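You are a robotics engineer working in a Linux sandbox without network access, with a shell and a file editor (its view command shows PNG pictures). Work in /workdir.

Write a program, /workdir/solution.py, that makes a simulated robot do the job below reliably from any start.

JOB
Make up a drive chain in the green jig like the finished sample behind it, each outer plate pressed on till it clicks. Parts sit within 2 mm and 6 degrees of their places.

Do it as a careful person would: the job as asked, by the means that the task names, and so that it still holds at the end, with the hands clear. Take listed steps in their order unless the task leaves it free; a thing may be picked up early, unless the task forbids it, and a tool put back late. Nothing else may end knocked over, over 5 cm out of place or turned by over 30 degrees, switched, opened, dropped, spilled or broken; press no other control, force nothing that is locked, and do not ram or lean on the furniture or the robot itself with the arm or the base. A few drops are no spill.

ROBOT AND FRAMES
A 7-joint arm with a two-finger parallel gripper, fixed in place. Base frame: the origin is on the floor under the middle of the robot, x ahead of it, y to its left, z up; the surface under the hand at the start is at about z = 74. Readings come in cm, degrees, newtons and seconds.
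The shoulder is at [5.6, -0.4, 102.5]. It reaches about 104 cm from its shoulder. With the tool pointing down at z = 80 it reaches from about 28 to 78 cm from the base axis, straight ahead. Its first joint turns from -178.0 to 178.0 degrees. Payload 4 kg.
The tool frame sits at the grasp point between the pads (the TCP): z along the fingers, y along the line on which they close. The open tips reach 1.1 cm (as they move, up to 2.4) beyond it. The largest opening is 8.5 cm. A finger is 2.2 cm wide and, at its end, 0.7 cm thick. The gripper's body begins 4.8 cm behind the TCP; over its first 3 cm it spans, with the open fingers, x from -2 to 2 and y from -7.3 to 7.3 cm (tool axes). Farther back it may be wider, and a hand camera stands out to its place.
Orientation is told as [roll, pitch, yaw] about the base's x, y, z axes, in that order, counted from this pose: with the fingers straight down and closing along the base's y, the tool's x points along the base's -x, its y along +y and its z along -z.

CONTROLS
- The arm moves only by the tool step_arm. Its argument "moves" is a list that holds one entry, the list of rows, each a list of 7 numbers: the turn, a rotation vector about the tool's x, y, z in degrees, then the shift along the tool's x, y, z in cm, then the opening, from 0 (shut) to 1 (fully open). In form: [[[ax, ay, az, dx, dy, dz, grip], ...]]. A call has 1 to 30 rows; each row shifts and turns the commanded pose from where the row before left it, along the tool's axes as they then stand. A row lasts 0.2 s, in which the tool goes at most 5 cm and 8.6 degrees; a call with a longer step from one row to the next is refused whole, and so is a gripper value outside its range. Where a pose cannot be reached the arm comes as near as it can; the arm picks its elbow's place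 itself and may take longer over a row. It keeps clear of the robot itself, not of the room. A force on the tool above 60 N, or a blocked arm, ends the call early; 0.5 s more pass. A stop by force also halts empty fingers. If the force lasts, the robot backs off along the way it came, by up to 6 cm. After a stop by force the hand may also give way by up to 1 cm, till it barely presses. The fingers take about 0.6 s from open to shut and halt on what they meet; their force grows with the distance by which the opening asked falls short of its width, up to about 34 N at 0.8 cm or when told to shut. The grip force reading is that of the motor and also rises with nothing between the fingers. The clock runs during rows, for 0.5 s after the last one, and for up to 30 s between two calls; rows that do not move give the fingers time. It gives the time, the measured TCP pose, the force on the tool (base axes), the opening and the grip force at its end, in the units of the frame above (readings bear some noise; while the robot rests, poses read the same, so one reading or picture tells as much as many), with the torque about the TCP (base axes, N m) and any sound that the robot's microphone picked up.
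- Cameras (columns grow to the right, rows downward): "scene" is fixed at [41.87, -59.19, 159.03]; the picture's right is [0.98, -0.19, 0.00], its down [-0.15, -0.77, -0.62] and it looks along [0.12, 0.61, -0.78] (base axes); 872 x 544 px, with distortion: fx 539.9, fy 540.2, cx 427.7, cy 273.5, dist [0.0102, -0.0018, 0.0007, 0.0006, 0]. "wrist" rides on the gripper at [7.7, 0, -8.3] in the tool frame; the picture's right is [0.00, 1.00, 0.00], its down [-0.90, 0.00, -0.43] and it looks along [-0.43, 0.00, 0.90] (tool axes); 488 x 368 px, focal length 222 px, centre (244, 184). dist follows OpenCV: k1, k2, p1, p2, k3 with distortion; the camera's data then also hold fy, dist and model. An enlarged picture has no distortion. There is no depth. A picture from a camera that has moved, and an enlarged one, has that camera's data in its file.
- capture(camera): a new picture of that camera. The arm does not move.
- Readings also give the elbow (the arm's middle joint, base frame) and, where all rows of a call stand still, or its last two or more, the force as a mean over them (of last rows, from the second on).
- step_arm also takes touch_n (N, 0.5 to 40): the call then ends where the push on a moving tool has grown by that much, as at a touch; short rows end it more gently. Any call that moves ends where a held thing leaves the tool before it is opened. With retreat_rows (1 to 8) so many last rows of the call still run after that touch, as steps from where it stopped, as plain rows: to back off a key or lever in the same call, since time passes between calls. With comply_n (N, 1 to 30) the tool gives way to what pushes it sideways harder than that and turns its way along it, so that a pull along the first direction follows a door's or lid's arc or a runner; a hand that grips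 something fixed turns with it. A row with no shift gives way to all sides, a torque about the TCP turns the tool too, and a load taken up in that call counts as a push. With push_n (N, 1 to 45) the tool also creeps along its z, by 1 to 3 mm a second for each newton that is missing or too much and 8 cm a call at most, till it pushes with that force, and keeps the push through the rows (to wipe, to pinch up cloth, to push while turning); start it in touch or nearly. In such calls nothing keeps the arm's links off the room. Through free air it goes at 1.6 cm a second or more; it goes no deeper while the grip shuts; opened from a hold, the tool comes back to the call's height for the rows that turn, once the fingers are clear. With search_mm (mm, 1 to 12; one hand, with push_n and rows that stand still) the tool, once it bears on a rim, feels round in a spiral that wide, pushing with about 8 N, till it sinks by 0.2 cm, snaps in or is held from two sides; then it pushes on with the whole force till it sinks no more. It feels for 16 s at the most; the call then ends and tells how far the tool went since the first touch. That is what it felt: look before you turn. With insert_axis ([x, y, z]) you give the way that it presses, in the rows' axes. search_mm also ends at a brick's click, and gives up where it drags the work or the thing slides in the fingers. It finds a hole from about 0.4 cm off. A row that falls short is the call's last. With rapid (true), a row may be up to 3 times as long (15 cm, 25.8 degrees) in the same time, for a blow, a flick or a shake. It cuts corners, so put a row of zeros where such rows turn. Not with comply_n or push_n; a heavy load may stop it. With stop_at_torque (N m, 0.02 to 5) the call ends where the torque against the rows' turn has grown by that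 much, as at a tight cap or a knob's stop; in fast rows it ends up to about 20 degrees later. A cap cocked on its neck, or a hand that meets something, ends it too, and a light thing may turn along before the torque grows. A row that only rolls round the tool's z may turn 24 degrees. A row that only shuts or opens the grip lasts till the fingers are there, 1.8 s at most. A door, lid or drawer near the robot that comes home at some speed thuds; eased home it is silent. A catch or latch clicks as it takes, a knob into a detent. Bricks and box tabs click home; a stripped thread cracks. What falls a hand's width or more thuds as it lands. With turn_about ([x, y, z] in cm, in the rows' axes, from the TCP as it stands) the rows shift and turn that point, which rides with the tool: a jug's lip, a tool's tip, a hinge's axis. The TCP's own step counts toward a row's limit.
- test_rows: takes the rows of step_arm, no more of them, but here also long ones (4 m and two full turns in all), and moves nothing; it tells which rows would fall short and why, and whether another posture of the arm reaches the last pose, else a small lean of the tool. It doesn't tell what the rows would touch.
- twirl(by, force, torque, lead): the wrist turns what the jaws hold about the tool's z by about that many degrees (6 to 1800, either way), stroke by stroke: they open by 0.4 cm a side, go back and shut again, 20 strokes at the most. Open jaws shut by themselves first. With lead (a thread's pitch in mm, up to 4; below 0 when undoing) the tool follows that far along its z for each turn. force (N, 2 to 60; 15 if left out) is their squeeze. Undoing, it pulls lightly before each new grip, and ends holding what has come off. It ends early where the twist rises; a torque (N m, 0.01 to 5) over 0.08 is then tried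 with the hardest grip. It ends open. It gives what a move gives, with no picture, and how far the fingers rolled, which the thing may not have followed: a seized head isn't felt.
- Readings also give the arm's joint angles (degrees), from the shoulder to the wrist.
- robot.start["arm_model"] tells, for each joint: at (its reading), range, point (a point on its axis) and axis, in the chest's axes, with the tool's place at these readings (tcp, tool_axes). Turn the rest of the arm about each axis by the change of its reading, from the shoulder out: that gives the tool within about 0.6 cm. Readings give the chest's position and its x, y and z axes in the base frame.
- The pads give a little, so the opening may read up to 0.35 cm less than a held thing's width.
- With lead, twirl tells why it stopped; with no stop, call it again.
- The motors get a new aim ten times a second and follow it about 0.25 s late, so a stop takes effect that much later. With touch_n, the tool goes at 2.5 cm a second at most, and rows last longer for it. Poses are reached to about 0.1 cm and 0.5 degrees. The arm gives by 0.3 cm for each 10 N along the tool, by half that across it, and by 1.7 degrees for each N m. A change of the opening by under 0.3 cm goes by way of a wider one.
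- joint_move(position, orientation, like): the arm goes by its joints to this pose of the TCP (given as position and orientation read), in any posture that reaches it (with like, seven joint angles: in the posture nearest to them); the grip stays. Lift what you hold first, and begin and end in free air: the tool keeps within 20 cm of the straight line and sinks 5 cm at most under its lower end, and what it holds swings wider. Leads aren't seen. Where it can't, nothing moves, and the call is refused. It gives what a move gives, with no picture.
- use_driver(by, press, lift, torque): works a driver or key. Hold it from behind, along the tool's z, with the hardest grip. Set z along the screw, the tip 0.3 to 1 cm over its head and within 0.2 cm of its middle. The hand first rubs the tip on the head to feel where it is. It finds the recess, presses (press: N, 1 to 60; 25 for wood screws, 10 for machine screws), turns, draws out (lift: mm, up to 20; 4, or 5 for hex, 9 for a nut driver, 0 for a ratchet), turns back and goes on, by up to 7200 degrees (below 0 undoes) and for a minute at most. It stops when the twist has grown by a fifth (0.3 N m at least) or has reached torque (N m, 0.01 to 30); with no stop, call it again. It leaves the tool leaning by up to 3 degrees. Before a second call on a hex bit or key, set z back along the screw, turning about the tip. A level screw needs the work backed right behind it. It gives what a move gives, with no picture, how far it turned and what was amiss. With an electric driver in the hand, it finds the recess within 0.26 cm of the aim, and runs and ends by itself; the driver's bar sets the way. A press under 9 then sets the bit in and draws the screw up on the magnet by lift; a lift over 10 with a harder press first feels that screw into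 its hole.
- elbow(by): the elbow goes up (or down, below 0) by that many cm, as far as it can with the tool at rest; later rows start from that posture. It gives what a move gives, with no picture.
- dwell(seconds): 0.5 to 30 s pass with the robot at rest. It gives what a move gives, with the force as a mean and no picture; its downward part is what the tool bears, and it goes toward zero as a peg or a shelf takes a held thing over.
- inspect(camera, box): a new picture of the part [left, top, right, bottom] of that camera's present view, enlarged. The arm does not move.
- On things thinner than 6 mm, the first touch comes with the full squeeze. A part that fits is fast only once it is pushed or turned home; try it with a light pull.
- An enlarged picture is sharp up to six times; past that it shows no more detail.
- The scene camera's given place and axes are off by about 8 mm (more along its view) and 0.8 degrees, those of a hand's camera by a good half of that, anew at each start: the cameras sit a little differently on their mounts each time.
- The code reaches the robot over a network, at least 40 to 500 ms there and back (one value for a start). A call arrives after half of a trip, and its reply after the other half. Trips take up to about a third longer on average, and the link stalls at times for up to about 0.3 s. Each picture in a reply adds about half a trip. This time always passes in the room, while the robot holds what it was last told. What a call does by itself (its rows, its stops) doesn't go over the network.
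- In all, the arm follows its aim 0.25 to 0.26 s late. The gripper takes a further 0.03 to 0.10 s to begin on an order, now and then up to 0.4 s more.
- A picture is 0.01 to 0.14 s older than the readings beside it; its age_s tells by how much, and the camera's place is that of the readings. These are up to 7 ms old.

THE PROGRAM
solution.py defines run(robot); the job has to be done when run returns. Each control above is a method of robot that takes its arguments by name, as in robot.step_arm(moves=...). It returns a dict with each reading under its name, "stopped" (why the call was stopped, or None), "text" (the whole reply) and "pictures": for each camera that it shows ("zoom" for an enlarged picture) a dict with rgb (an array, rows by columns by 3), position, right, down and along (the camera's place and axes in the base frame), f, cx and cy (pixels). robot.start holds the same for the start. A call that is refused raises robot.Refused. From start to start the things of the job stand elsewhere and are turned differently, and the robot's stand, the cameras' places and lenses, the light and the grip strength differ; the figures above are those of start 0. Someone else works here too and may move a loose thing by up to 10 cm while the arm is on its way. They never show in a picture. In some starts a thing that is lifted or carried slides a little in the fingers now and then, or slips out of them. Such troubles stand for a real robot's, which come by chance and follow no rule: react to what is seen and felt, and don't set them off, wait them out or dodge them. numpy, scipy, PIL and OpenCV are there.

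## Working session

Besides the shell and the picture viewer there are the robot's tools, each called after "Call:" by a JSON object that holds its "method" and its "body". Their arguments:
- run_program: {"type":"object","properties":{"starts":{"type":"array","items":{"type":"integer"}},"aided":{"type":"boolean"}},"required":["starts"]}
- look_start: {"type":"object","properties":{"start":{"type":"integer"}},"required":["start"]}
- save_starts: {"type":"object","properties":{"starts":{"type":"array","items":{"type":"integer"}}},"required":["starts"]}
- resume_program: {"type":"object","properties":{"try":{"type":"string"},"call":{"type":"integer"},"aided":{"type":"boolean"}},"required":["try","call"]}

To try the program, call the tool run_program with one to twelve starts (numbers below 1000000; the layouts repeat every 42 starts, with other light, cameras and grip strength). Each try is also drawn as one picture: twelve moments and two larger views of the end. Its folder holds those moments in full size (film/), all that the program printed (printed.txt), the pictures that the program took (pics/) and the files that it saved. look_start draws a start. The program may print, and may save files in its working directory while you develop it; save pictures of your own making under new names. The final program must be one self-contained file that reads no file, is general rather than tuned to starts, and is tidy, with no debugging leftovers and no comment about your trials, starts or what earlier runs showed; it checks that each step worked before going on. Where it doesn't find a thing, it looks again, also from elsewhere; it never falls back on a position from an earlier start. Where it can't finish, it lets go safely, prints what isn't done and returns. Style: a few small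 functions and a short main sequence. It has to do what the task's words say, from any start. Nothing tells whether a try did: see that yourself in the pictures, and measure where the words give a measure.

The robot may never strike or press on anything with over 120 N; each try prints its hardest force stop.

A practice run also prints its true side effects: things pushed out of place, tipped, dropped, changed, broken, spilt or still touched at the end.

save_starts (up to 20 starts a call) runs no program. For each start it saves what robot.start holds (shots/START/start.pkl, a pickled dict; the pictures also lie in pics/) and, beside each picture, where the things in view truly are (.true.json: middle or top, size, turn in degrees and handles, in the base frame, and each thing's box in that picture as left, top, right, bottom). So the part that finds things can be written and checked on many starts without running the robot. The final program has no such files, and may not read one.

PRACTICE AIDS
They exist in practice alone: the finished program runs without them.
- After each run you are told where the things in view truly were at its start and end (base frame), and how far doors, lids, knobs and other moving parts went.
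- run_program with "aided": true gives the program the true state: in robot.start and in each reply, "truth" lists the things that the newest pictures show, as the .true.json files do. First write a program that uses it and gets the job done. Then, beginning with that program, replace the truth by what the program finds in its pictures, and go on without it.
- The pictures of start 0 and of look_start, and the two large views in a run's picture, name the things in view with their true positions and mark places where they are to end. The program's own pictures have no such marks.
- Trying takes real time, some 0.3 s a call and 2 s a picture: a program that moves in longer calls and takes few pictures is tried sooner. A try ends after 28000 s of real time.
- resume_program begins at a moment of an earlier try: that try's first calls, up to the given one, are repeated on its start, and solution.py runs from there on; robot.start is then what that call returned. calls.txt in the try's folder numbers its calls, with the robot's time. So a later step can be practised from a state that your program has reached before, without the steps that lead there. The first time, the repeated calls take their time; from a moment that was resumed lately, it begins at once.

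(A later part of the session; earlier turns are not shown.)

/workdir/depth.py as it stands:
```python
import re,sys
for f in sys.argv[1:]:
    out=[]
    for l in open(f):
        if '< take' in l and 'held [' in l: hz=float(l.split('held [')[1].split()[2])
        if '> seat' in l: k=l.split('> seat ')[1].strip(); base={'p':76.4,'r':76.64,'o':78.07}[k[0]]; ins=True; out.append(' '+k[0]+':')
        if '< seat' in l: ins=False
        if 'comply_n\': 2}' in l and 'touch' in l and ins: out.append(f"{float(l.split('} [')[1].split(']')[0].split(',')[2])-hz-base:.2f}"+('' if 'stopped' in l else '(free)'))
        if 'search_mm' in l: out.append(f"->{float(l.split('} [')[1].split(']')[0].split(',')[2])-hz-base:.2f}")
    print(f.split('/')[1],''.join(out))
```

Call:
{"method": "run_program", "body": {"starts": [2,3,4,6,7,8,10,12,17,20,24,31], "aided": true}}

```text
start 2: the program ran to its end; ended at 1030 s after 574 calls; force stops 0; side effects: none; picture: runs/012_start2/film.png
truly, at the start (base frame, cm): pin link middle [49.3, 28.2, 75.1], turned -6.0 degrees; pin link middle [47.6, 43.1, 75.1], turned -8.0 degrees; pin link middle [69.3, 30.5, 75.1], turned -101.0 degrees; pin link middle [43.2, 62.5, 75.1], turned -140.0 degrees; pin link middle [57.5, 54.1, 75.1], turned -117.0 degrees; roller link middle [73.6, 22.5, 74.7], turned 83.0 degrees; roller link middle [85.3, 14.8, 74.7], turned 34.0 degrees; roller link middle [35.6, 17.4, 74.7], turned 79.0 degrees; roller link middle [40.0, 32.8, 74.7], turned -86.0 degrees; roller link middle [66.9, 13.8, 74.7], turned 11.0 degrees; roller link middle [58.9, -0.5, 74.7], turned -46.0 degrees; outer plate middle [55.2, 47.4, 75.3], turned -84.0 degrees; outer plate middle [55.9, 40.9, 75.3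], turned -84.0 degrees; outer plate middle [56.7, 34.3, 75.3], turned -84.0 degrees; outer plate middle [57.4, 27.8, 75.3], turned -84.0 degrees; outer plate middle [58.1, 21.2, 75.3], turned -84.0 degrees
truly, at the end (base frame, cm): pin link middle [64.0, 33.2, 77.5], turned 90.0 degrees; pin link middle [64.0, 29.4, 77.5], turned 90.0 degrees; roller link middle [64.0, 31.3, 77.4], turned 90.0 degrees; roller link middle [64.0, 27.4, 77.4], turned 90.0 degrees; roller link middle [56.7, 45.9, 75.5], turned 97.0 degrees; roller link middle [64.0, 42.7, 77.4], turned -89.0 degrees; roller link middle [64.0, 35.1, 77.4], turned 89.0 degrees; roller link middle [64.0, 38.9, 77.4], turned -89.0 degrees; outer plate middle [54.3, 47.6, 75.0], turned -83.0 degrees; outer plate middle [64.0, 33.2, 78.2], turned -90.0 degrees; outer plate middle [64.0, 37.0, 78.2], turned -90.0 degrees; outer plate middle [64.0, 40.8, 78.2], turned -91.0 degrees; outer plate middle [64.0, 44.6, 78.3], turned -90.0 degrees; plate rail middle [56.6, 34.3, 74.6], turned -83.0 degrees
Not done: no outer plate could be picked up

start 3: the program ran to its end; ended at 716 s after 488 calls; force stops 0; side effects: none; picture: runs/012_start3/film.png
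truly, at the start (base frame, cm): pin link middle [41.8, 1.8, 75.1], turned 18.0 degrees; pin link middle [60.3, 30.8, 75.1], turned -84.0 degrees; pin link middle [73.2, -1.5, 75.1], turned -168.0 degrees; pin link middle [60.7, 21.5, 75.1], turned -133.0 degrees; pin link middle [53.5, 23.8, 75.1], turned 61.0 degrees; roller link middle [57.2, -23.4, 74.7], turned -105.0 degrees; roller link middle [52.2, -34.3, 74.7], turned -103.0 degrees; roller link middle [66.1, -16.8, 74.7], turned -9.0 degrees; roller link middle [44.1, -14.5, 74.7], turned -77.0 degrees; roller link middle [58.7, -32.6, 74.7], turned -131.0 degrees; roller link middle [83.9, -17.3, 74.7], turned 92.0 degrees; outer plate middle [57.6, 13.4, 75.3], turned -101.0 degrees; outer plate middle [56.4, 7.0, 75.3], turned -101.0 degrees; outer plate middle [55.2, 0.5, 75.3], turned -101.0 degrees; outer plate middle [54.0, -6.0, 75.3], turned -101.0 degrees; outer plate middle [52.7, -12.5, 75.3], turned -101.0 degrees
truly, at the end (base frame, cm): pin link middle [64.0, -5.6, 77.5], turned 90.0 degrees; pin link middle [64.0, 2.0, 77.5], turned -90.0 degrees; pin link middle [64.0, -1.8, 77.5], turned -90.0 degrees; pin link middle [64.0, 5.8, 77.5], turned -90.0 degrees; pin link middle [64.0, 9.6, 77.5], turned 90.0 degrees; roller link middle [64.0, 7.7, 77.4], turned -90.0 degrees; roller link middle [64.0, 3.9, 77.4], turned -90.0 degrees; roller link middle [64.0, -3.7, 77.4], turned -90.0 degrees; roller link middle [64.0, 11.6, 77.4], turned -89.0 degrees; roller link middle [64.0, 0.1, 77.4], turned -90.0 degrees; roller link middle [64.0, -7.5, 77.4], turned 90.0 degrees; outer plate middle [64.0, -5.6, 78.2], turned -90.0 degrees; outer plate middle [64.0, -1.8, 78.2], turned -90.0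 degrees; outer plate middle [64.0, 2.0, 78.2], turned -89.0 degrees; outer plate middle [64.0, 9.6, 78.2], turned -90.0 degrees; outer plate middle [64.0, 5.8, 78.2], turned -90.0 degrees

start 4: the program ran to its end; ended at 673 s after 442 calls; force stops 0; side effects: none; picture: runs/012_start4/film.png
truly, at the start (base frame, cm): pin link middle [52.2, 50.5, 75.1], turned -48.0 degrees; pin link middle [61.1, 44.5, 75.1], turned 42.0 degrees; pin link middle [42.6, 27.1, 75.1], turned 113.0 degrees; pin link middle [72.7, 25.5, 75.1], turned -105.0 degrees; pin link middle [71.0, 18.3, 75.1], turned -4.0 degrees; roller link middle [58.7, -11.7, 74.7], turned -69.0 degrees; roller link middle [63.8, -4.3, 74.7], turned -105.0 degrees; roller link middle [46.1, 15.7, 74.7], turned 135.0 degrees; roller link middle [69.6, 8.3, 74.7], turned -117.0 degrees; roller link middle [76.4, -5.9, 74.7], turned -95.0 degrees; roller link middle [42.2, 0.7, 74.7], turned 17.0 degrees; outer plate middle [55.3, 32.0, 75.3], turned -93.0 degrees; outer plate middle [54.9, 25.5, 75.3], turned -93.0 degrees; outer plate middle [54.6, 18.9, 75.3], turned -93.0 degrees; outer plate middle [54.2, 12.3, 75.3], turned -93.0 degrees; outer plate middle [53.8, 5.7, 75.3], turned -93.0 degrees
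truly, at the end (base frame, cm): pin link middle [64.0, 17.0, 77.5], turned 90.0 degrees; pin link middle [64.0, 13.2, 77.5], turned 90.0 degrees; pin link middle [64.0, 24.6, 77.5], turned 90.0 degrees; pin link middle [64.0, 9.4, 77.5], turned -90.0 degrees; pin link middle [64.0, 20.8, 77.5], turned 89.0 degrees; roller link middle [64.0, 18.9, 77.4], turned -90.0 degrees; roller link middle [64.0, 15.1, 77.4], turned -90.0 degrees; roller link middle [64.0, 22.7, 77.4], turned 90.0 degrees; roller link middle [64.0, 11.3, 77.4], turned -90.0 degrees; roller link middle [64.0, 7.5, 77.4], turned -91.0 degrees; roller link middle [64.0, 26.5, 77.4], turned 90.0 degrees; outer plate middle [64.0, 9.4, 78.2], turned -89.0 degrees; outer plate middle [64.0, 13.2, 78.2], turned -90.0 degrees; outer plate middle [64.0, 17.0, 78.2], turned -90.0 degrees; outer plate middle [64.0, 20.8, 78.2], turned -91.0 degrees; outer plate middle [64.0, 24.6, 78.2], turned -90.0 degrees

start 6: the program ran to its end; ended at 700 s after 468 calls; force stops 0; side effects: none; picture: runs/012_start6/film.png
truly, at the start (base frame, cm): pin link middle [61.7, 28.7, 75.1], turned -101.0 degrees; pin link middle [77.5, 21.6, 75.1], turned -56.0 degrees; pin link middle [61.0, 52.4, 75.1], turned -53.0 degrees; pin link middle [68.5, 35.6, 75.1], turned -1.0 degrees; pin link middle [55.3, 46.3, 75.1], turned -36.0 degrees; roller link middle [73.9, -5.2, 74.7], turned -31.0 degrees; roller link middle [88.6, -22.7, 74.7], turned -43.0 degrees; roller link middle [76.2, 9.7, 74.7], turned -13.0 degrees; roller link middle [61.9, -25.2, 74.7], turned 133.0 degrees; roller link middle [69.1, -19.6, 74.7], turned -137.0 degrees; roller link middle [48.1, -3.6, 74.7],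 turned -101.0 degrees; outer plate middle [59.3, 22.1, 75.3], turned -90.0 degrees; outer plate middle [59.4, 15.5, 75.3], turned -90.0 degrees; outer plate middle [59.4, 8.9, 75.3], turned -90.0 degrees; outer plate middle [59.4, 2.3, 75.3], turned -90.0 degrees; outer plate middle [59.4, -4.3, 75.3], turned -90.0 degrees
truly, at the end (base frame, cm): pin link middle [69.0, 8.2, 77.5], turned 90.0 degrees; pin link middle [69.0, 4.4, 77.5], turned -90.0 degrees; pin link middle [69.0, 12.0, 77.5], turned 90.0 degrees; pin link middle [69.0, 15.8, 77.5], turned -90.0 degrees; roller link middle [69.0, 10.1, 77.4], turned 90.0 degrees; roller link middle [69.0, 2.5, 77.4], turned -90.0 degrees; roller link middle [69.0, 6.3, 77.4], turned 90.0 degrees; roller link middle [69.0, 17.7, 77.4], turned -89.0 degrees; roller link middle [69.0, 13.9, 77.4], turned -91.0 degrees; roller link middle [69.0, 21.5, 77.3], turned -90.0 degrees; outer plate middle [69.0, 4.4, 78.2], turned -90.0 degrees; outer plate middle [69.0, 8.2, 78.2], turned -90.0 degrees; outer plate middle [69.0, 12.0, 78.2], turned -90.0 degrees; outer plate middle [69.0, 19.6, 78.2], turned 89.0 degrees; outer plate middle [69.0, 15.8, 78.2], turned -90.0 degrees; plate rail middle [59.4, 8.9, 74.6], turned -90.0 degrees

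start 7: the program ran to its end; ended at 783 s after 515 calls; force stops 0; side effects: none; picture: runs/012_start7/film.png
truly, at the start (base frame, cm): pin link middle [64.3, 15.5, 75.1], turned -35.0 degrees; pin link middle [77.5, -3.9, 75.1], turned -27.0 degrees; pin link middle [78.3, -9.3, 75.1], turned -87.0 degrees; pin link middle [60.5, 29.2, 75.1], turned -38.0 degrees; pin link middle [57.4, 21.9, 75.1], turned -149.0 degrees; roller link middle [57.6, -32.0, 74.7], turned -6.0 degrees; roller link middle [82.9, -32.3, 74.7], turned 6.0 degrees; roller link middle [51.1, -16.0, 74.7], turned -168.0 degrees; roller link middle [76.4, -14.8, 74.7], turned -91.0 degrees; roller link middle [48.1, -9.5, 74.7], turned -143.0 degrees; roller link middle [76.3, -24.9, 74.7], turned 27.0 degrees; outer plate middle [57.2, 6.8, 75.3], turned -77.0 degrees; outer plate middle [58.6, 0.3, 75.3], turned -77.0 degrees; outer plate middle [60.1, -6.1, 75.3], turned -77.0 degrees; outer plate middle [61.5, -12.5, 75.3], turned -77.0 degrees; outer plate middle [63.0, -19.0, 75.3], turned -77.0 degrees
truly, at the end (base frame, cm): pin link middle [69.0, -3.0, 77.5], turned -90.0 degrees; pin link middle [69.0, -6.8, 77.5], turned -90.0 degrees; pin link middle [69.0, -10.6, 77.5], turned 90.0 degrees; roller link middle [69.0, -1.0, 77.4], turned -90.0 degrees; roller link middle [69.0, -12.5, 77.4], turned -90.0 degrees; roller link middle [69.0, 2.8, 77.4], turned -90.0 degrees; roller link middle [69.0, -4.9, 77.4], turned -90.0 degrees; roller link middle [69.0, 6.6, 77.4], turned -89.0 degrees; roller link middle [69.0, -8.7, 77.4], turned -89.0 degrees; outer plate middle [69.0, 4.6, 78.2], turned -90.0 degrees; outer plate middle [69.0,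 0.8, 78.2], turned -90.0 degrees; outer plate middle [69.0, -3.0, 78.2], turned -90.0 degrees; outer plate middle [69.0, -6.8, 78.2], turned -90.0 degrees; outer plate middle [69.0, -10.6, 78.2], turned -90.0 degrees; plate rail middle [60.1, -6.1, 74.6], turned -77.0 degrees

start 8: the program ran to its end; ended at 783 s after 559 calls; force stops 0; side effects: none; picture: runs/012_start8/film.png
truly, at the start (base frame, cm): pin link middle [79.4, 22.9, 75.1], turned -123.0 degrees; pin link middle [56.5, 23.4, 75.1], turned -64.0 degrees; pin link middle [62.2, 32.1, 75.1], turned 129.0 degrees; pin link middle [56.9, 42.6, 75.1], turned 124.0 degrees; pin link middle [72.2, 35.0, 75.1], turned -117.0 degrees; roller link middle [61.3, -19.0, 74.7], turned 0.0 degrees; roller link middle [76.7, -6.6, 74.7], turned -139.0 degrees; roller link middle [82.5, -16.9, 74.7], turned 138.0 degrees; roller link middle [89.7, -15.8, 74.7], turned -91.0 degrees; roller link middle [74.6, 7.9, 74.7], turned -158.0 degrees; roller link middle [54.4, -25.5, 74.7], turned 9.0 degrees; outer plate middle [59.8, 16.3, 75.3], turned -95.0 degrees; outer plate middle [59.3, 9.7, 75.3], turned -95.0 degrees; outer plate middle [58.7, 3.1, 75.3], turned -95.0 degrees; outer plate middle [58.2, -3.5, 75.3], turned -95.0 degrees; outer plate middle [57.6, -10.0, 75.3], turned -95.0 degrees
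truly, at the end (base frame, cm): pin link middle [69.0, -0.6, 77.5], turned -90.0 degrees; pin link middle [69.0, 14.6, 77.5], turned -90.0 degrees; pin link middle [69.0, 10.8, 77.5], turned 90.0 degrees; pin link middle [69.0, 7.0, 77.5], turned 90.0 degrees; pin link middle [69.0, 3.2, 77.5], turned -90.0 degrees; roller link middle [69.0, 12.7, 77.4], turned 90.0 degrees; roller link middle [69.0, 5.1, 77.4], turned -90.0 degrees; roller link middle [69.0, -2.5, 77.4], turned 89.0 degrees; roller link middle [69.0, 1.3, 77.4], turned -90.0 degrees; roller link middle [69.0, 8.9, 77.4], turned -90.0 degrees; outer plate middle [69.0, -0.6, 78.2], turned -90.0 degrees; outer plate middle [69.0, 3.2, 78.2], turned -90.0 degrees; outer plate middle [69.0, 7.0, 78.2], turned -90.0 degrees; outer plate middle [69.0, 14.6, 78.2], turned -90.0 degrees; outer plate middle [69.0, 10.8, 78.2], turned -90.0 degrees; plate rail middle [58.8, 3.1, 74.6], turned -95.0 degrees

start 10: the program ran to its end; ended at 764 s after 555 calls; force stops 0; side effects: none; picture: runs/012_start10/film.png
truly, at the start (base frame, cm): pin link middle [50.2, 23.4, 75.1], turned 14.0 degrees; pin link middle [61.8, 39.5, 75.1], turned 48.0 degrees; pin link middle [50.7, 38.1, 75.1], turned 82.0 degrees; pin link middle [69.2, 42.0, 75.1], turned 178.0 degrees; pin link middle [58.1, 26.8, 75.1], turned 166.0 degrees; roller link middle [68.7, -7.9, 74.7], turned 33.0 degrees; roller link middle [56.3, -23.5, 74.7], turned -58.0 degrees; roller link middle [66.4, -14.0, 74.7], turned -142.0 degrees; roller link middle [72.9, -16.9, 74.7], turned -18.0 degrees; roller link middle [68.6, -0.7, 74.7], turned -92.0 degrees; roller link middle [87.3, -17.1, 74.7], turned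 -52.0 degrees; outer plate middle [55.6, 16.2, 75.3], turned -84.0 degrees; outer plate middle [56.3, 9.6, 75.3], turned -84.0 degrees; outer plate middle [57.0, 3.0, 75.3], turned -84.0 degrees; outer plate middle [57.7, -3.5, 75.3], turned -84.0 degrees; outer plate middle [58.5, -10.1, 75.3], turned -84.0 degrees
truly, at the end (base frame, cm): pin link middle [64.0, 14.6, 77.5], turned -90.0 degrees; pin link middle [64.0, 3.2, 77.5], turned -90.0 degrees; pin link middle [64.0, 7.0, 77.5], turned 90.0 degrees; pin link middle [64.0, -0.6, 77.5], turned 90.0 degrees; pin link middle [64.0, 10.8, 77.5], turned 90.0 degrees; roller link middle [64.0, 8.9, 77.4], turned 90.0 degrees; roller link middle [64.0, 1.3, 77.4], turned -90.0 degrees; roller link middle [64.0, 16.5, 77.3], turned -90.0 degrees; roller link middle [64.0, 5.1, 77.4], turned 91.0 degrees; roller link middle [64.0, 12.7, 77.4], turned -89.0 degrees; roller link middle [64.0, -2.5, 77.3], turned -90.0 degrees; outer plate middle [64.0, 3.2, 78.2], turned -90.0 degrees; outer plate middle [64.0, 10.8, 78.2], turned -90.0 degrees; outer plate middle [64.0, 14.6, 78.2], turned -90.0 degrees; outer plate middle [64.0, 7.0, 78.2], turned -90.0 degrees; outer plate middle [64.0, -0.6, 78.2], turned -90.0 degrees

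start 12: the program ran to its end; ended at 679 s after 511 calls; force stops 0; side effects: none; picture: runs/012_start12/film.png
truly, at the start (base frame, cm): pin link middle [72.8, 30.3, 75.1], turned -95.0 degrees; pin link middle [74.3, 15.9, 75.1], turned -92.0 degrees; pin link middle [52.0, 34.4, 75.1], turned -162.0 degrees; pin link middle [53.3, 45.1, 75.1], turned 155.0 degrees; pin link middle [67.6, 34.7, 75.1], turned 4.0 degrees; roller link middle [91.6, -11.7, 74.7], turned -95.0 degrees; roller link middle [60.8, -21.1, 74.7], turned 41.0 degrees; roller link middle [77.9, -6.5, 74.7], turned 168.0 degrees; roller link middle [45.7, -14.4, 74.7], turned -161.0 degrees; roller link middle [64.2, -4.6, 74.7], turned 119.0 degrees; roller link middle [74.2, 6.8, 74.7], turned 67.0 degrees; outer plate middle [57.6, 34.2, 75.3], turned -81.0 degrees; outer plate middle [58.6, 27.7, 75.3], turned -81.0 degrees; outer plate middle [59.6, 21.2, 75.3], turned -81.0 degrees; outer plate middle [60.6, 14.6, 75.3], turned -81.0 degrees; outer plate middle [61.6, 8.1, 75.3], turned -81.0 degrees
truly, at the end (base frame, cm): pin link middle [69.0, 4.4, 77.5], turned -90.0 degrees; pin link middle [69.0, 12.0, 77.5], turned -90.0 degrees; pin link middle [69.0, 15.8, 77.5], turned -90.0 degrees; pin link middle [69.0, 8.2, 77.5], turned 90.0 degrees; roller link middle [69.0, 2.5, 77.4], turned -89.0 degrees; roller link middle [69.0, 13.9, 77.4], turned 90.0 degrees; roller link middle [69.0, 6.3, 77.4], turned -90.0 degrees; roller link middle [69.0, 21.5, 77.3], turned -89.0 degrees; roller link middle [69.0, 17.7, 77.4], turned -90.0 degrees; roller link middle [69.0, 10.1, 77.4], turned 89.0 degrees; outer plate middle [69.0, 4.4, 78.2],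 turned -90.0 degrees; outer plate middle [69.0, 8.2, 78.2], turned -90.0 degrees; outer plate middle [69.0, 12.0, 78.2], turned -90.0 degrees; outer plate middle [69.0, 15.8, 78.2], turned -90.0 degrees; outer plate middle [69.0, 19.6, 78.2], turned 89.0 degrees; plate rail middle [59.7, 21.2, 74.6], turned -81.0 degrees

start 17: the program ran to its end; ended at 627 s after 490 calls; force stops 0; side effects: none; picture: runs/012_start17/film.png
truly, at the start (base frame, cm): pin link middle [65.3, 39.0, 75.1], turned -78.0 degrees; pin link middle [72.2, 30.7, 75.1], turned 142.0 degrees; pin link middle [53.7, 19.6, 75.1], turned 33.0 degrees; pin link middle [64.8, 47.2, 75.1], turned -36.0 degrees; pin link middle [89.7, 33.7, 75.1], turned -132.0 degrees; roller link middle [51.7, 3.0, 74.7], turned 102.0 degrees; roller link middle [76.1, 15.6, 74.7], turned -141.0 degrees; roller link middle [63.7, -14.6, 74.7], turned -149.0 degrees; roller link middle [65.5, -23.2, 74.7], turned -133.0 degrees; roller link middle [56.7, -18.5, 74.7], turned -18.0 degrees; roller link middle [78.2, -9.7, 74.7], turned 69.0 degrees; outer plate middle [63.0, 22.4, 75.3], turned -89.0 degrees; outer plate middle [63.1, 15.8, 75.3], turned -89.0 degrees; outer plate middle [63.1, 9.2, 75.3], turned -89.0 degrees; outer plate middle [63.2, 2.6, 75.3], turned -89.0 degrees; outer plate middle [63.2, -4.0, 75.3], turned -89.0 degrees
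truly, at the end (base frame, cm): pin link middle [69.0, 15.8, 77.5], turned -91.0 degrees; pin link middle [69.0, 12.0, 77.5], turned 90.0 degrees; pin link middle [69.0, 19.6, 77.5], turned 90.0 degrees; pin link middle [69.0, 8.2, 77.5], turned -90.0 degrees; pin link middle [69.0, 4.3, 77.5], turned 90.0 degrees; roller link middle [69.0, 21.5, 77.4], turned 91.0 degrees; roller link middle [69.0, 6.3, 77.4], turned -90.0 degrees; roller link middle [69.0, 13.9, 77.4], turned -89.0 degrees; roller link middle [69.0, 10.1, 77.4], turned -90.0 degrees; roller link middle [69.0, 17.7, 77.4], turned 90.0 degrees; roller link middle [69.0, 2.4, 77.4], turned 90.0 degrees; outer plate middle [69.0, 4.3, 78.2], turned -90.0 degrees; outer plate middle [69.0, 8.2, 78.2], turned -90.0 degrees; outer plate middle [69.0, 12.0, 78.2], turned -90.0 degrees; outer plate middle [69.0, 19.6, 78.2], turned -90.0 degrees; outer plate middle [69.0, 15.8, 78.2], turned -91.0 degrees

start 20: the program ran to its end; ended at 766 s after 573 calls; force stops 0; side effects: none; picture: runs/012_start20/film.png
truly, at the start (base frame, cm): pin link middle [38.0, -60.6, 75.1], turned -169.0 degrees; pin link middle [50.1, -54.7, 75.1], turned 46.0 degrees; pin link middle [56.5, -52.0, 75.1], turned -103.0 degrees; pin link middle [63.1, -36.4, 75.1], turned 86.0 degrees; pin link middle [41.0, -30.0, 75.1], turned -152.0 degrees; roller link middle [25.7, -72.2, 74.7], turned 164.0 degrees; roller link middle [18.1, -76.2, 74.7], turned 22.0 degrees; roller link middle [12.6, -40.8, 74.7], turned 56.0 degrees; roller link middle [26.3, -42.3, 74.7], turned 112.0 degrees; roller link middle [10.1, -73.5, 74.7], turned -26.0 degrees; roller link middle [11.9, -61.0, 74.7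], turned -134.0 degrees; outer plate middle [36.5, -46.5, 75.3], turned -138.0 degrees; outer plate middle [31.5, -50.9, 75.3], turned -138.0 degrees; outer plate middle [26.6, -55.3, 75.3], turned -138.0 degrees; outer plate middle [21.7, -59.6, 75.3], turned -138.0 degrees; outer plate middle [16.8, -64.0, 75.3], turned -138.0 degrees
truly, at the end (base frame, cm): pin link middle [36.1, -54.4, 77.5], turned 46.0 degrees; pin link middle [33.4, -57.1, 77.5], turned 44.0 degrees; pin link middle [30.7, -59.8, 77.5], turned -135.0 degrees; pin link middle [38.8, -51.8, 77.5], turned 45.0 degrees; pin link middle [41.4, -49.1, 77.5], turned -135.0 degrees; roller link middle [32.1, -58.5, 77.4], turned 45.0 degrees; roller link middle [29.4, -61.2, 77.4], turned 45.0 degrees; roller link middle [42.8, -47.7, 77.3], turned 44.0 degrees; roller link middle [40.1, -50.4, 77.4], turned 45.0 degrees; roller link middle [34.8, -55.8, 77.4], turned -136.0 degrees; roller link middle [37.4, -53.1, 77.4], turned -135.0 degrees; outer plate middle [30.7, -59.8, 78.2], turned -135.0 degrees; outer plate middle [41.4, -49.1, 78.2], turned -134.0 degrees; outer plate middle [38.8, -51.8, 78.2], turned -135.0 degrees; outer plate middle [36.1, -54.4, 78.2], turned -133.0 degrees; outer plate middle [33.4, -57.1, 78.2], turned -135.0 degrees

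start 24: the program ran to its end; ended at 702 s after 528 calls; force stops 0; side effects: none; picture: runs/012_start24/film.png
truly, at the start (base frame, cm): pin link middle [65.6, 28.8, 75.1], turned -26.0 degrees; pin link middle [81.3, 36.1, 75.1], turned 178.0 degrees; pin link middle [76.1, 26.1, 75.1], turned -164.0 degrees; pin link middle [52.0, 25.9, 75.1], turned -86.0 degrees; pin link middle [56.9, 36.6, 75.1], turned 107.0 degrees; roller link middle [66.4, -17.2, 74.7], turned -83.0 degrees; roller link middle [78.0, -0.3, 74.7], turned -53.0 degrees; roller link middle [66.3, -9.3, 74.7], turned 153.0 degrees; roller link middle [49.7, 7.9, 74.7], turned -22.0 degrees; roller link middle [57.1, -10.8, 74.7], turned -7.0 degrees; roller link middle [53.0, -1.1, 74.7], turned 2.0 degrees; outer plate middle [59.3, 24.6, 75.3], turned -90.0 degrees; outer plate middle [59.3, 18.0, 75.3], turned -90.0 degrees; outer plate middle [59.3, 11.4, 75.3], turned -90.0 degrees; outer plate middle [59.3, 4.8, 75.3], turned -90.0 degrees; outer plate middle [59.3, -1.8, 75.3], turned -90.0 degrees
truly, at the end (base frame, cm): pin link middle [69.0, 12.0, 77.5], turned 90.0 degrees; pin link middle [69.0, 4.4, 77.5], turned -90.0 degrees; pin link middle [69.0, 8.2, 77.5], turned -90.0 degrees; pin link middle [69.0, 19.6, 77.5], turned -90.0 degrees; pin link middle [69.0, 15.8, 77.5], turned 90.0 degrees; roller link middle [69.0, 6.3, 77.4], turned -89.0 degrees; roller link middle [69.0, 2.5, 77.4], turned -90.0 degrees; roller link middle [69.0, 10.1, 77.4], turned -90.0 degrees; roller link middle [69.0, 21.6, 77.3], turned 91.0 degrees; roller link middle [69.0, 13.9, 77.4], turned 90.0 degrees; roller link middle [69.0, 17.7, 77.4], turned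 90.0 degrees; outer plate middle [69.0, 4.4, 78.2], turned -90.0 degrees; outer plate middle [69.0, 8.2, 78.2], turned -90.0 degrees; outer plate middle [69.0, 12.0, 78.2], turned -90.0 degrees; outer plate middle [69.0, 15.8, 78.2], turned -90.0 degrees; outer plate middle [69.0, 19.6, 78.2], turned 90.0 degrees

start 31: the program ran to its end; ended at 595 s after 470 calls; force stops 0; side effects: none; picture: runs/012_start31/film.png
truly, at the start (base frame, cm): pin link middle [48.5, -38.1, 75.1], turned 136.0 degrees; pin link middle [31.9, -31.2, 75.1], turned -69.0 degrees; pin link middle [61.4, -54.7, 75.1], turned -134.0 degrees; pin link middle [63.8, -36.2, 75.1], turned -33.0 degrees; pin link middle [42.4, -37.0, 75.1], turned 39.0 degrees; roller link middle [38.5, -60.7, 74.7], turned 96.0 degrees; roller link middle [5.2, -77.4, 74.7], turned 163.0 degrees; roller link middle [30.3, -39.4, 74.7], turned -125.0 degrees; roller link middle [15.6, -47.3, 74.7], turned 165.0 degrees; roller link middle [2.6, -64.2, 74.7], turned 90.0 degrees; roller link middle [10.2, -82.7, 74.7], turned 119.0 degrees; outer plate middle [37.0, -42.6, 75.3], turned -132.0 degrees; outer plate middle [32.6, -47.5, 75.3], turned -132.0 degrees; outer plate middle [28.1, -52.4, 75.3], turned -132.0 degrees; outer plate middle [23.7, -57.3, 75.3], turned -132.0 degrees; outer plate middle [19.3, -62.2, 75.3], turned -132.0 degrees
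truly, at the end (base frame, cm): pin link middle [36.1, -54.5, 77.5], turned 45.0 degrees; pin link middle [41.5, -49.1, 77.5], turned -135.0 degrees; pin link middle [30.7, -59.9, 77.5], turned 45.0 degrees; pin link middle [33.4, -57.1, 77.5], turned -135.0 degrees; pin link middle [38.8, -51.7, 77.5], turned 45.0 degrees; roller link middle [34.8, -55.8, 77.4], turned 45.0 degrees; roller link middle [32.1, -58.5, 77.4], turned 45.0 degrees; roller link middle [42.8, -47.7, 77.4], turned -134.0 degrees; roller link middle [40.1, -50.4, 77.4], turned 43.0 degrees; roller link middle [37.4, -53.1, 77.4], turned 47.0 degrees; roller link middle [29.3, -61.2, 77.4], turned 45.0 degrees; outer plate middle [41.5, -49.1, 78.2], turned -135.0 degrees; outer plate middle [38.8, -51.7, 78.2], turned -134.0 degrees; outer plate middle [36.1, -54.5, 78.2], turned -135.0 degrees; outer plate middle [33.4, -57.1, 78.2], turned -135.0 degrees; outer plate middle [30.7, -59.9, 78.2], turned -135.0 degrees
```

```bash
cd /workdir; python3 depth.py runs/012*/log.txt; cat > odd.py <<'EOF'
import re,sys
for f in sys.argv[1:]:
    print('==',f.split('/')[1]); L=open(f).read().split('\n'); snaps=0
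    for l in L:
        s=re.sub(' +',' ',l)
        snaps+='heard: snap' in l
        if '   . ' in l:
            rest=l.split(' j7 ')[1].split(' ',1)[1]
            keep=[x for x in rest.split('|') if x and not x.startswith(('mean force','the tool went','heard: snap')) and 'changed by as much' not in x and 'sank and bears' not in x]
            if keep: print(s.split(' F ')[0][:70],'w',l.split(' w ')[1].split()[0],'|'.join(keep)[:110])
        elif ('< take' in l and 'None' in l) or '< seat False' in l or '< press False' in l or 'NOTE' in l: print(s[:200])
    print('  snaps',snaps,'scans',sum('> scan' in l for l in L),'restaged',sum('> set_down' in l for l in L),L[-2][13:])
EOF
python3 odd.py runs/012*/log.txt
```

```text
012_start10  p:0.17->0.04 p:0.04 p:0.02 p:-0.12(free) p:0.16->-0.05 r:-0.02 r:0.01 r:-0.03(free) r:0.00 r:-0.01 r:0.02 o:0.21 o:0.20 o:0.16 o:0.14 o:0.20
012_start12  p:0.20->-0.02 p:0.06 p:0.20->-0.08 p:0.13 p:0.29->0.08 r:-0.02 r:0.01 r:-0.04 r:-0.00 r:-0.07 r:0.74->0.02 o:0.21 o:0.20 o:0.25 o:0.24 o:0.49->0.35
012_start17  p:0.15->0.02 p:-0.03 p:-0.01 p:-0.01(free) p:0.06 r:-0.02 r:-0.03 r:-0.01 r:0.04 r:-0.03 r:0.10 o:0.29 o:0.23 o:0.28 o:0.33 o:0.34
012_start2  p:0.92(free)->0.92 p:-0.02 p:0.19->-0.04 p:0.09 p:0.02 r:3.01(free)->3.03 r:0.05 r:1.80->-0.09 r:-0.01 r:-0.05(free) r:-0.02(free) o:1.19(free)->1.19 o:0.26 o:0.20 o:0.23
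012_start20  p:-0.01 p:0.03 p:-0.03 p:0.01 p:0.01 r:-0.01 r:0.01 r:0.05 r:0.00 r:0.04 r:0.03 o:0.35 o:0.27 o:0.31 o:0.32 o:0.28
012_start24  p:0.15->0.03 p:0.12 p:0.25->0.03 p:0.23->0.06 p:0.01 r:-0.09(free) r:-0.02 r:-0.04 r:-0.02 r:-0.03 r:-0.02 o:0.24 o:0.34 o:0.33 o:0.25 o:0.19
012_start3  p:-0.01 p:0.32->0.10 p:0.03 p:0.15->0.02 p:0.11 r:-0.01 r:-0.03 r:-0.01 r:-0.05 r:-0.03 r:0.04 o:0.16 o:0.29 o:0.16 o:0.14 o:0.25
012_start31  p:0.15->0.07 p:-0.01 p:-0.07 p:0.06 p:0.17->0.02 r:-0.01 r:0.02 r:-0.10 r:-0.01 r:-0.02 r:-0.11(free) o:0.12 o:0.24 o:0.26 o:0.23 o:0.26
012_start4  p:0.21->0.04 p:0.04 p:-0.01 p:0.12 p:0.03 r:1.98->-0.02 r:-0.06 r:-0.06 r:-0.08 r:0.00 r:-0.07(free) o:0.24 o:0.17 o:0.54->0.35 o:0.15 o:0.15
012_start6  p:0.20->-0.01 p:0.20->0.16 p:0.22->0.00 p:0.23->0.03 p:0.04 r:0.69 r:0.27 r:2.33->0.35 r:1.95->-0.05 r:-0.02 r:-0.01 o:0.20 o:0.52->0.18 o:0.23 o:0.21 o:0.23
012_start7  p:0.15->-0.01 p:0.09 p:0.20->0.04 p:0.10 p:0.08 r:-0.01 r:0.02 r:0.05 r:0.02 r:-0.06 r:0.01 o:0.28 o:0.25 o:0.22 o:0.23 o:0.21
012_start8  p:0.20->-0.02 p:0.07 p:-0.04 p:0.25->0.07 p:0.19->-0.03 r:-0.06 r:-0.03 r:0.00 r:0.03 r: r:-0.02 r:0.74->0.09 o:0.21 o:0.22 o:0.21 o:0.35 o:0.27
== 012_start10
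[ 213 307.2] < take cost 0.0 held None
[ 351 493.9] < take cost 0.0 held None
  snaps 5 scans 8 restaged 4  real seconds 1138 cpu 108
== 012_start12
  snaps 5 scans 4 restaged 4  real seconds 1138 cpu 83
== 012_start17
  snaps 5 scans 4 restaged 4  real seconds 990 cpu 89
== 012_start2
[ 85 164.7] . 13 [63.53, 44.27, 84.15] w 0.61 out of reach, approached as far as the arm can: row 13 (row 13: joint 4 at its end (1 is at the shoulder); sho
[ 87 167.9] . 1 {'comply_n': 25} [63.94, 44.59, 80.34] w 0.61 out of reach, approached as far as the arm can: row 1 (row 1: joint 4 at its end (1 is at the shoulder); short
[ 88 169.0] . 1 {'comply_n': 25} [63.94, 44.59, 80.34] w 0.61 out of reach, approached as far as the arm can: row 1 (row 1: joint 4 at its end (1 is at the shoulder); short
[ 89 170.2] . 1 {'comply_n': 25} [63.94, 44.59, 80.34] w 0.61 out of reach, approached as far as the arm can: row 1 (row 1: joint 4 at its end (1 is at the shoulder); short
[ 90 171.3] . 1 {'comply_n': 25} [63.94, 44.59, 80.34] w 0.61 out of reach, approached as far as the arm can: row 1 (row 1: joint 4 at its end (1 is at the shoulder); short
[ 91 172.4] . 1 {'comply_n': 25} [63.94, 44.59, 80.34] w 0.61 out of reach, approached as far as the arm can: row 1 (row 1: joint 4 at its end (1 is at the shoulder); short
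[ 93 174.9] . 7 {'touch_n': 4, 'comply_n': 2} [63.94, 44.59, 80.34] w 0.61 out of reach, approached as far as the arm can: row 1 (row 1: joint 4 at its end (1 is at the shoulder); short
[ 94 188.0] . 8 {'push_n': 8, 'search_mm': 3} [63.94, 44.59, 80.34] w 0.61 out of reach, approached as far as the arm can: row 1, 2, 3, 4, 5, 6, 7, 8 (row 1: joint 4 at its end (1 is at
[ 96 191.5] . 3 [63.74, 44.56, 82.36] w 1.5 out of reach, approached as far as the arm can: row 3 (row 3: joint 4 at its end (1 is at the shoulder); short
[ 228 419.0] . 14 [62.66, 45.16, 84.6] w 1.81 out of reach, approached as far as the arm can: row 14 (row 14: joint 4 at its end (1 is at the shoulder); sho
[ 229 420.7] . 2 [62.88, 45.44, 83.99] w 1.81 out of reach, approached as far as the arm can: row 1 (row 1: joint 4 at its end (1 is at the shoulder); short
[ 230 422.0] . 3 {'comply_n': 25} [62.89, 45.44, 83.83] w 1.81 out of reach, approached as far as the arm can: row 1 (row 1: joint 4 at its end (1 is at the shoulder); short
[ 231 423.1] . 3 {'comply_n': 25} [62.88, 45.43, 83.7] w 1.81 out of reach, approached as far as the arm can: row 1 (row 1: joint 4 at its end (1 is at the shoulder); short
[ 232 424.3] . 3 {'comply_n': 25} [62.92, 45.45, 83.54] w 1.81 out of reach, approached as far as the arm can: row 1 (row 1: joint 4 at its end (1 is at the shoulder); short
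[ 233 425.4] . 3 {'comply_n': 25} [62.9, 45.48, 83.52] w 1.81 out of reach, approached as far as the arm can: row 1 (row 1: joint 4 at its end (1 is at the shoulder); short
[ 234 426.6] . 3 {'comply_n': 25} [62.9, 45.47, 83.47] w 1.81 out of reach, approached as far as the arm can: row 1 (row 1: joint 4 at its end (1 is at the shoulder); short
[ 236 429.9] . 23 {'touch_n': 4, 'comply_n': 2} [62.92, 45.8, 82.56] w 1.81 out of reach, approached as far as the arm can: row 5 (row 5: joint 4 at its end (1 is at the shoulder); short
[ 237 442.9] . 8 {'push_n': 8, 'search_mm': 3} [63.0, 45.64, 82.58] w 1.81 out of reach, approached as far as the arm can: row 1, 2, 3, 4, 5, 6, 7, 8 (row 1: joint 4 at its end (1 is at
[ 239 446.8] . 2 [62.74, 45.44, 84.74] w 2.77 out of reach, approached as far as the arm can: row 2 (row 2: joint 4 at its end (1 is at the shoulder); short
[ 390 703.6] . 9 [63.8, 43.81, 84.37] w 1.59 out of reach, approached as far as the arm can: row 9 (row 9: joint 4 at its end (1 is at the shoulder); short
[ 392 707.3] . 1 {'comply_n': 25} [63.86, 44.63, 81.47] w 1.59 out of reach, approached as far as the arm can: row 1 (row 1: joint 4 at its end (1 is at the shoulder); short
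[ 393 708.4] . 1 {'comply_n': 25} [63.86, 44.63, 81.46] w 1.59 out of reach, approached as far as the arm can: row 1 (row 1: joint 4 at its end (1 is at the shoulder); short
[ 394 709.6] . 1 {'comply_n': 25} [63.86, 44.63, 81.46] w 1.59 out of reach, approached as far as the arm can: row 1 (row 1: joint 4 at its end (1 is at the shoulder); short
[ 395 710.8] . 1 {'comply_n': 25} [63.86, 44.63, 81.46] w 1.59 out of reach, approached as far as the arm can: row 1 (row 1: joint 4 at its end (1 is at the shoulder); short
[ 396 712.0] . 1 {'comply_n': 25} [63.86, 44.63, 81.46] w 1.59 out of reach, approached as far as the arm can: row 1 (row 1: joint 4 at its end (1 is at the shoulder); short
[ 398 714.4] . 8 {'touch_n': 4, 'comply_n': 2} [63.86, 44.62, 81.46] w 1.59 out of reach, approached as far as the arm can: row 1 (row 1: joint 4 at its end (1 is at the shoulder); short
[ 399 727.5] . 8 {'push_n': 8, 'search_mm': 3} [63.86, 44.63, 81.46] w 1.59 out of reach, approached as far as the arm can: row 1, 2, 3, 4, 5, 6, 7, 8 (row 1: joint 4 at its end (1 is at
[ 401 731.1] . 3 [63.65, 44.41, 83.47] w 2.54 out of reach, approached as far as the arm can: row 3 (row 3: joint 4 at its end (1 is at the shoulder); short
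[ 405 736.5] . 1 {'comply_n': 25} [63.9, 44.48, 81.7] w 0.85 out of reach, approached as far as the arm can: row 1 (row 1: joint 4 at its end (1 is at the shoulder); short
[ 406 737.6] . 1 {'comply_n': 25} [63.9, 44.48, 81.69] w 0.85 out of reach, approached as far as the arm can: row 1 (row 1: joint 4 at its end (1 is at the shoulder); short
[ 407 738.8] . 1 {'comply_n': 25} [63.9, 44.48, 81.7] w 0.85 out of reach, approached as far as the arm can: row 1 (row 1: joint 4 at its end (1 is at the shoulder); short
[ 408 739.9] . 1 {'comply_n': 25} [63.9, 44.48, 81.7] w 0.85 out of reach, approached as far as the arm can: row 1 (row 1: joint 4 at its end (1 is at the shoulder); short
[ 409 741.1] . 1 {'comply_n': 25} [63.9, 44.48, 81.7] w 0.85 out of reach, approached as far as the arm can: row 1 (row 1: joint 4 at its end (1 is at the shoulder); short
[ 410 742.3] . 7 {'touch_n': 4, 'comply_n': 2} [63.9, 44.48, 81.7] w 0.85 out of reach, approached as far as the arm can: row 1 (row 1: joint 4 at its end (1 is at the shoulder); short
[ 411 743.4] . 4 {'push_n': 15, 'comply_n': 2} [63.9, 44.48, 81.7] w 0.85 out of reach, approached as far as the arm can: row 1 (row 1: joint 4 at its end (1 is at the shoulder); short
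[ 412 744.7] . 4 {'push_n': 30, 'comply_n': 2} [63.9, 44.48, 81.7] w 0.85 out of reach, approached as far as the arm can: row 1 (row 1: joint 4 at its end (1 is at the shoulder); short
[ 413 747.1] . 3 [63.79, 44.32, 83.55] w 0.85 out of reach, approached as far as the arm can: row 2 (row 2: joint 4 at its end (1 is at the shoulder); short
[ 413 747.1] < press False
[ 496 872.3] < take cost 0.0 held None
[ 574 1030.0] . 4 [73.37, 64.99, 99.22] w 8.49 out of reach, approached as far as the arm can: row 4 (row 4: joint 4 at its end (1 is at the shoulder); short
  snaps 3 scans 16 restaged 4  real seconds 1347 cpu 134
== 012_start20
[ 358 477.9] < take cost 21.0 held None
[ 492 643.5] < take cost 21.0 held None
  snaps 5 scans 16 restaged 4  real seconds 1198 cpu 150
== 012_start24
[ 346 477.3] < take cost 0.0 held None
  snaps 5 scans 8 restaged 3  real seconds 1080 cpu 106
== 012_start3
[ 86 137.9] < take cost 0.0 held None
  snaps 5 scans 8 restaged 1  real seconds 1105 cpu 110
== 012_start31
  snaps 5 scans 4 restaged 3  real seconds 980 cpu 88
== 012_start4
  snaps 5 scans 4 restaged 1  real seconds 1015 cpu 79
== 012_start6
  snaps 5 scans 4 restaged 3  real seconds 1155 cpu 82
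== 012_start7
[ 85 139.2] < take cost 0.0 held None
  snaps 5 scans 8 restaged 3  real seconds 1188 cpu 120
== 012_start8
[ 306 444.2] . 2 [81.46, -15.96, 81.15] w 0.01 stopped in row 2: the held thing left the tool; the commanded pose is now the measured one
[ 332 479.4] . 2 [61.45, -18.95, 82.33] w 0.0 stopped in row 2: the held thing left the tool; the commanded pose is now the measured one
[ 332 479.4] < seat False
  snaps 5 scans 8 restaged 5  real seconds 1163 cpu 120
```

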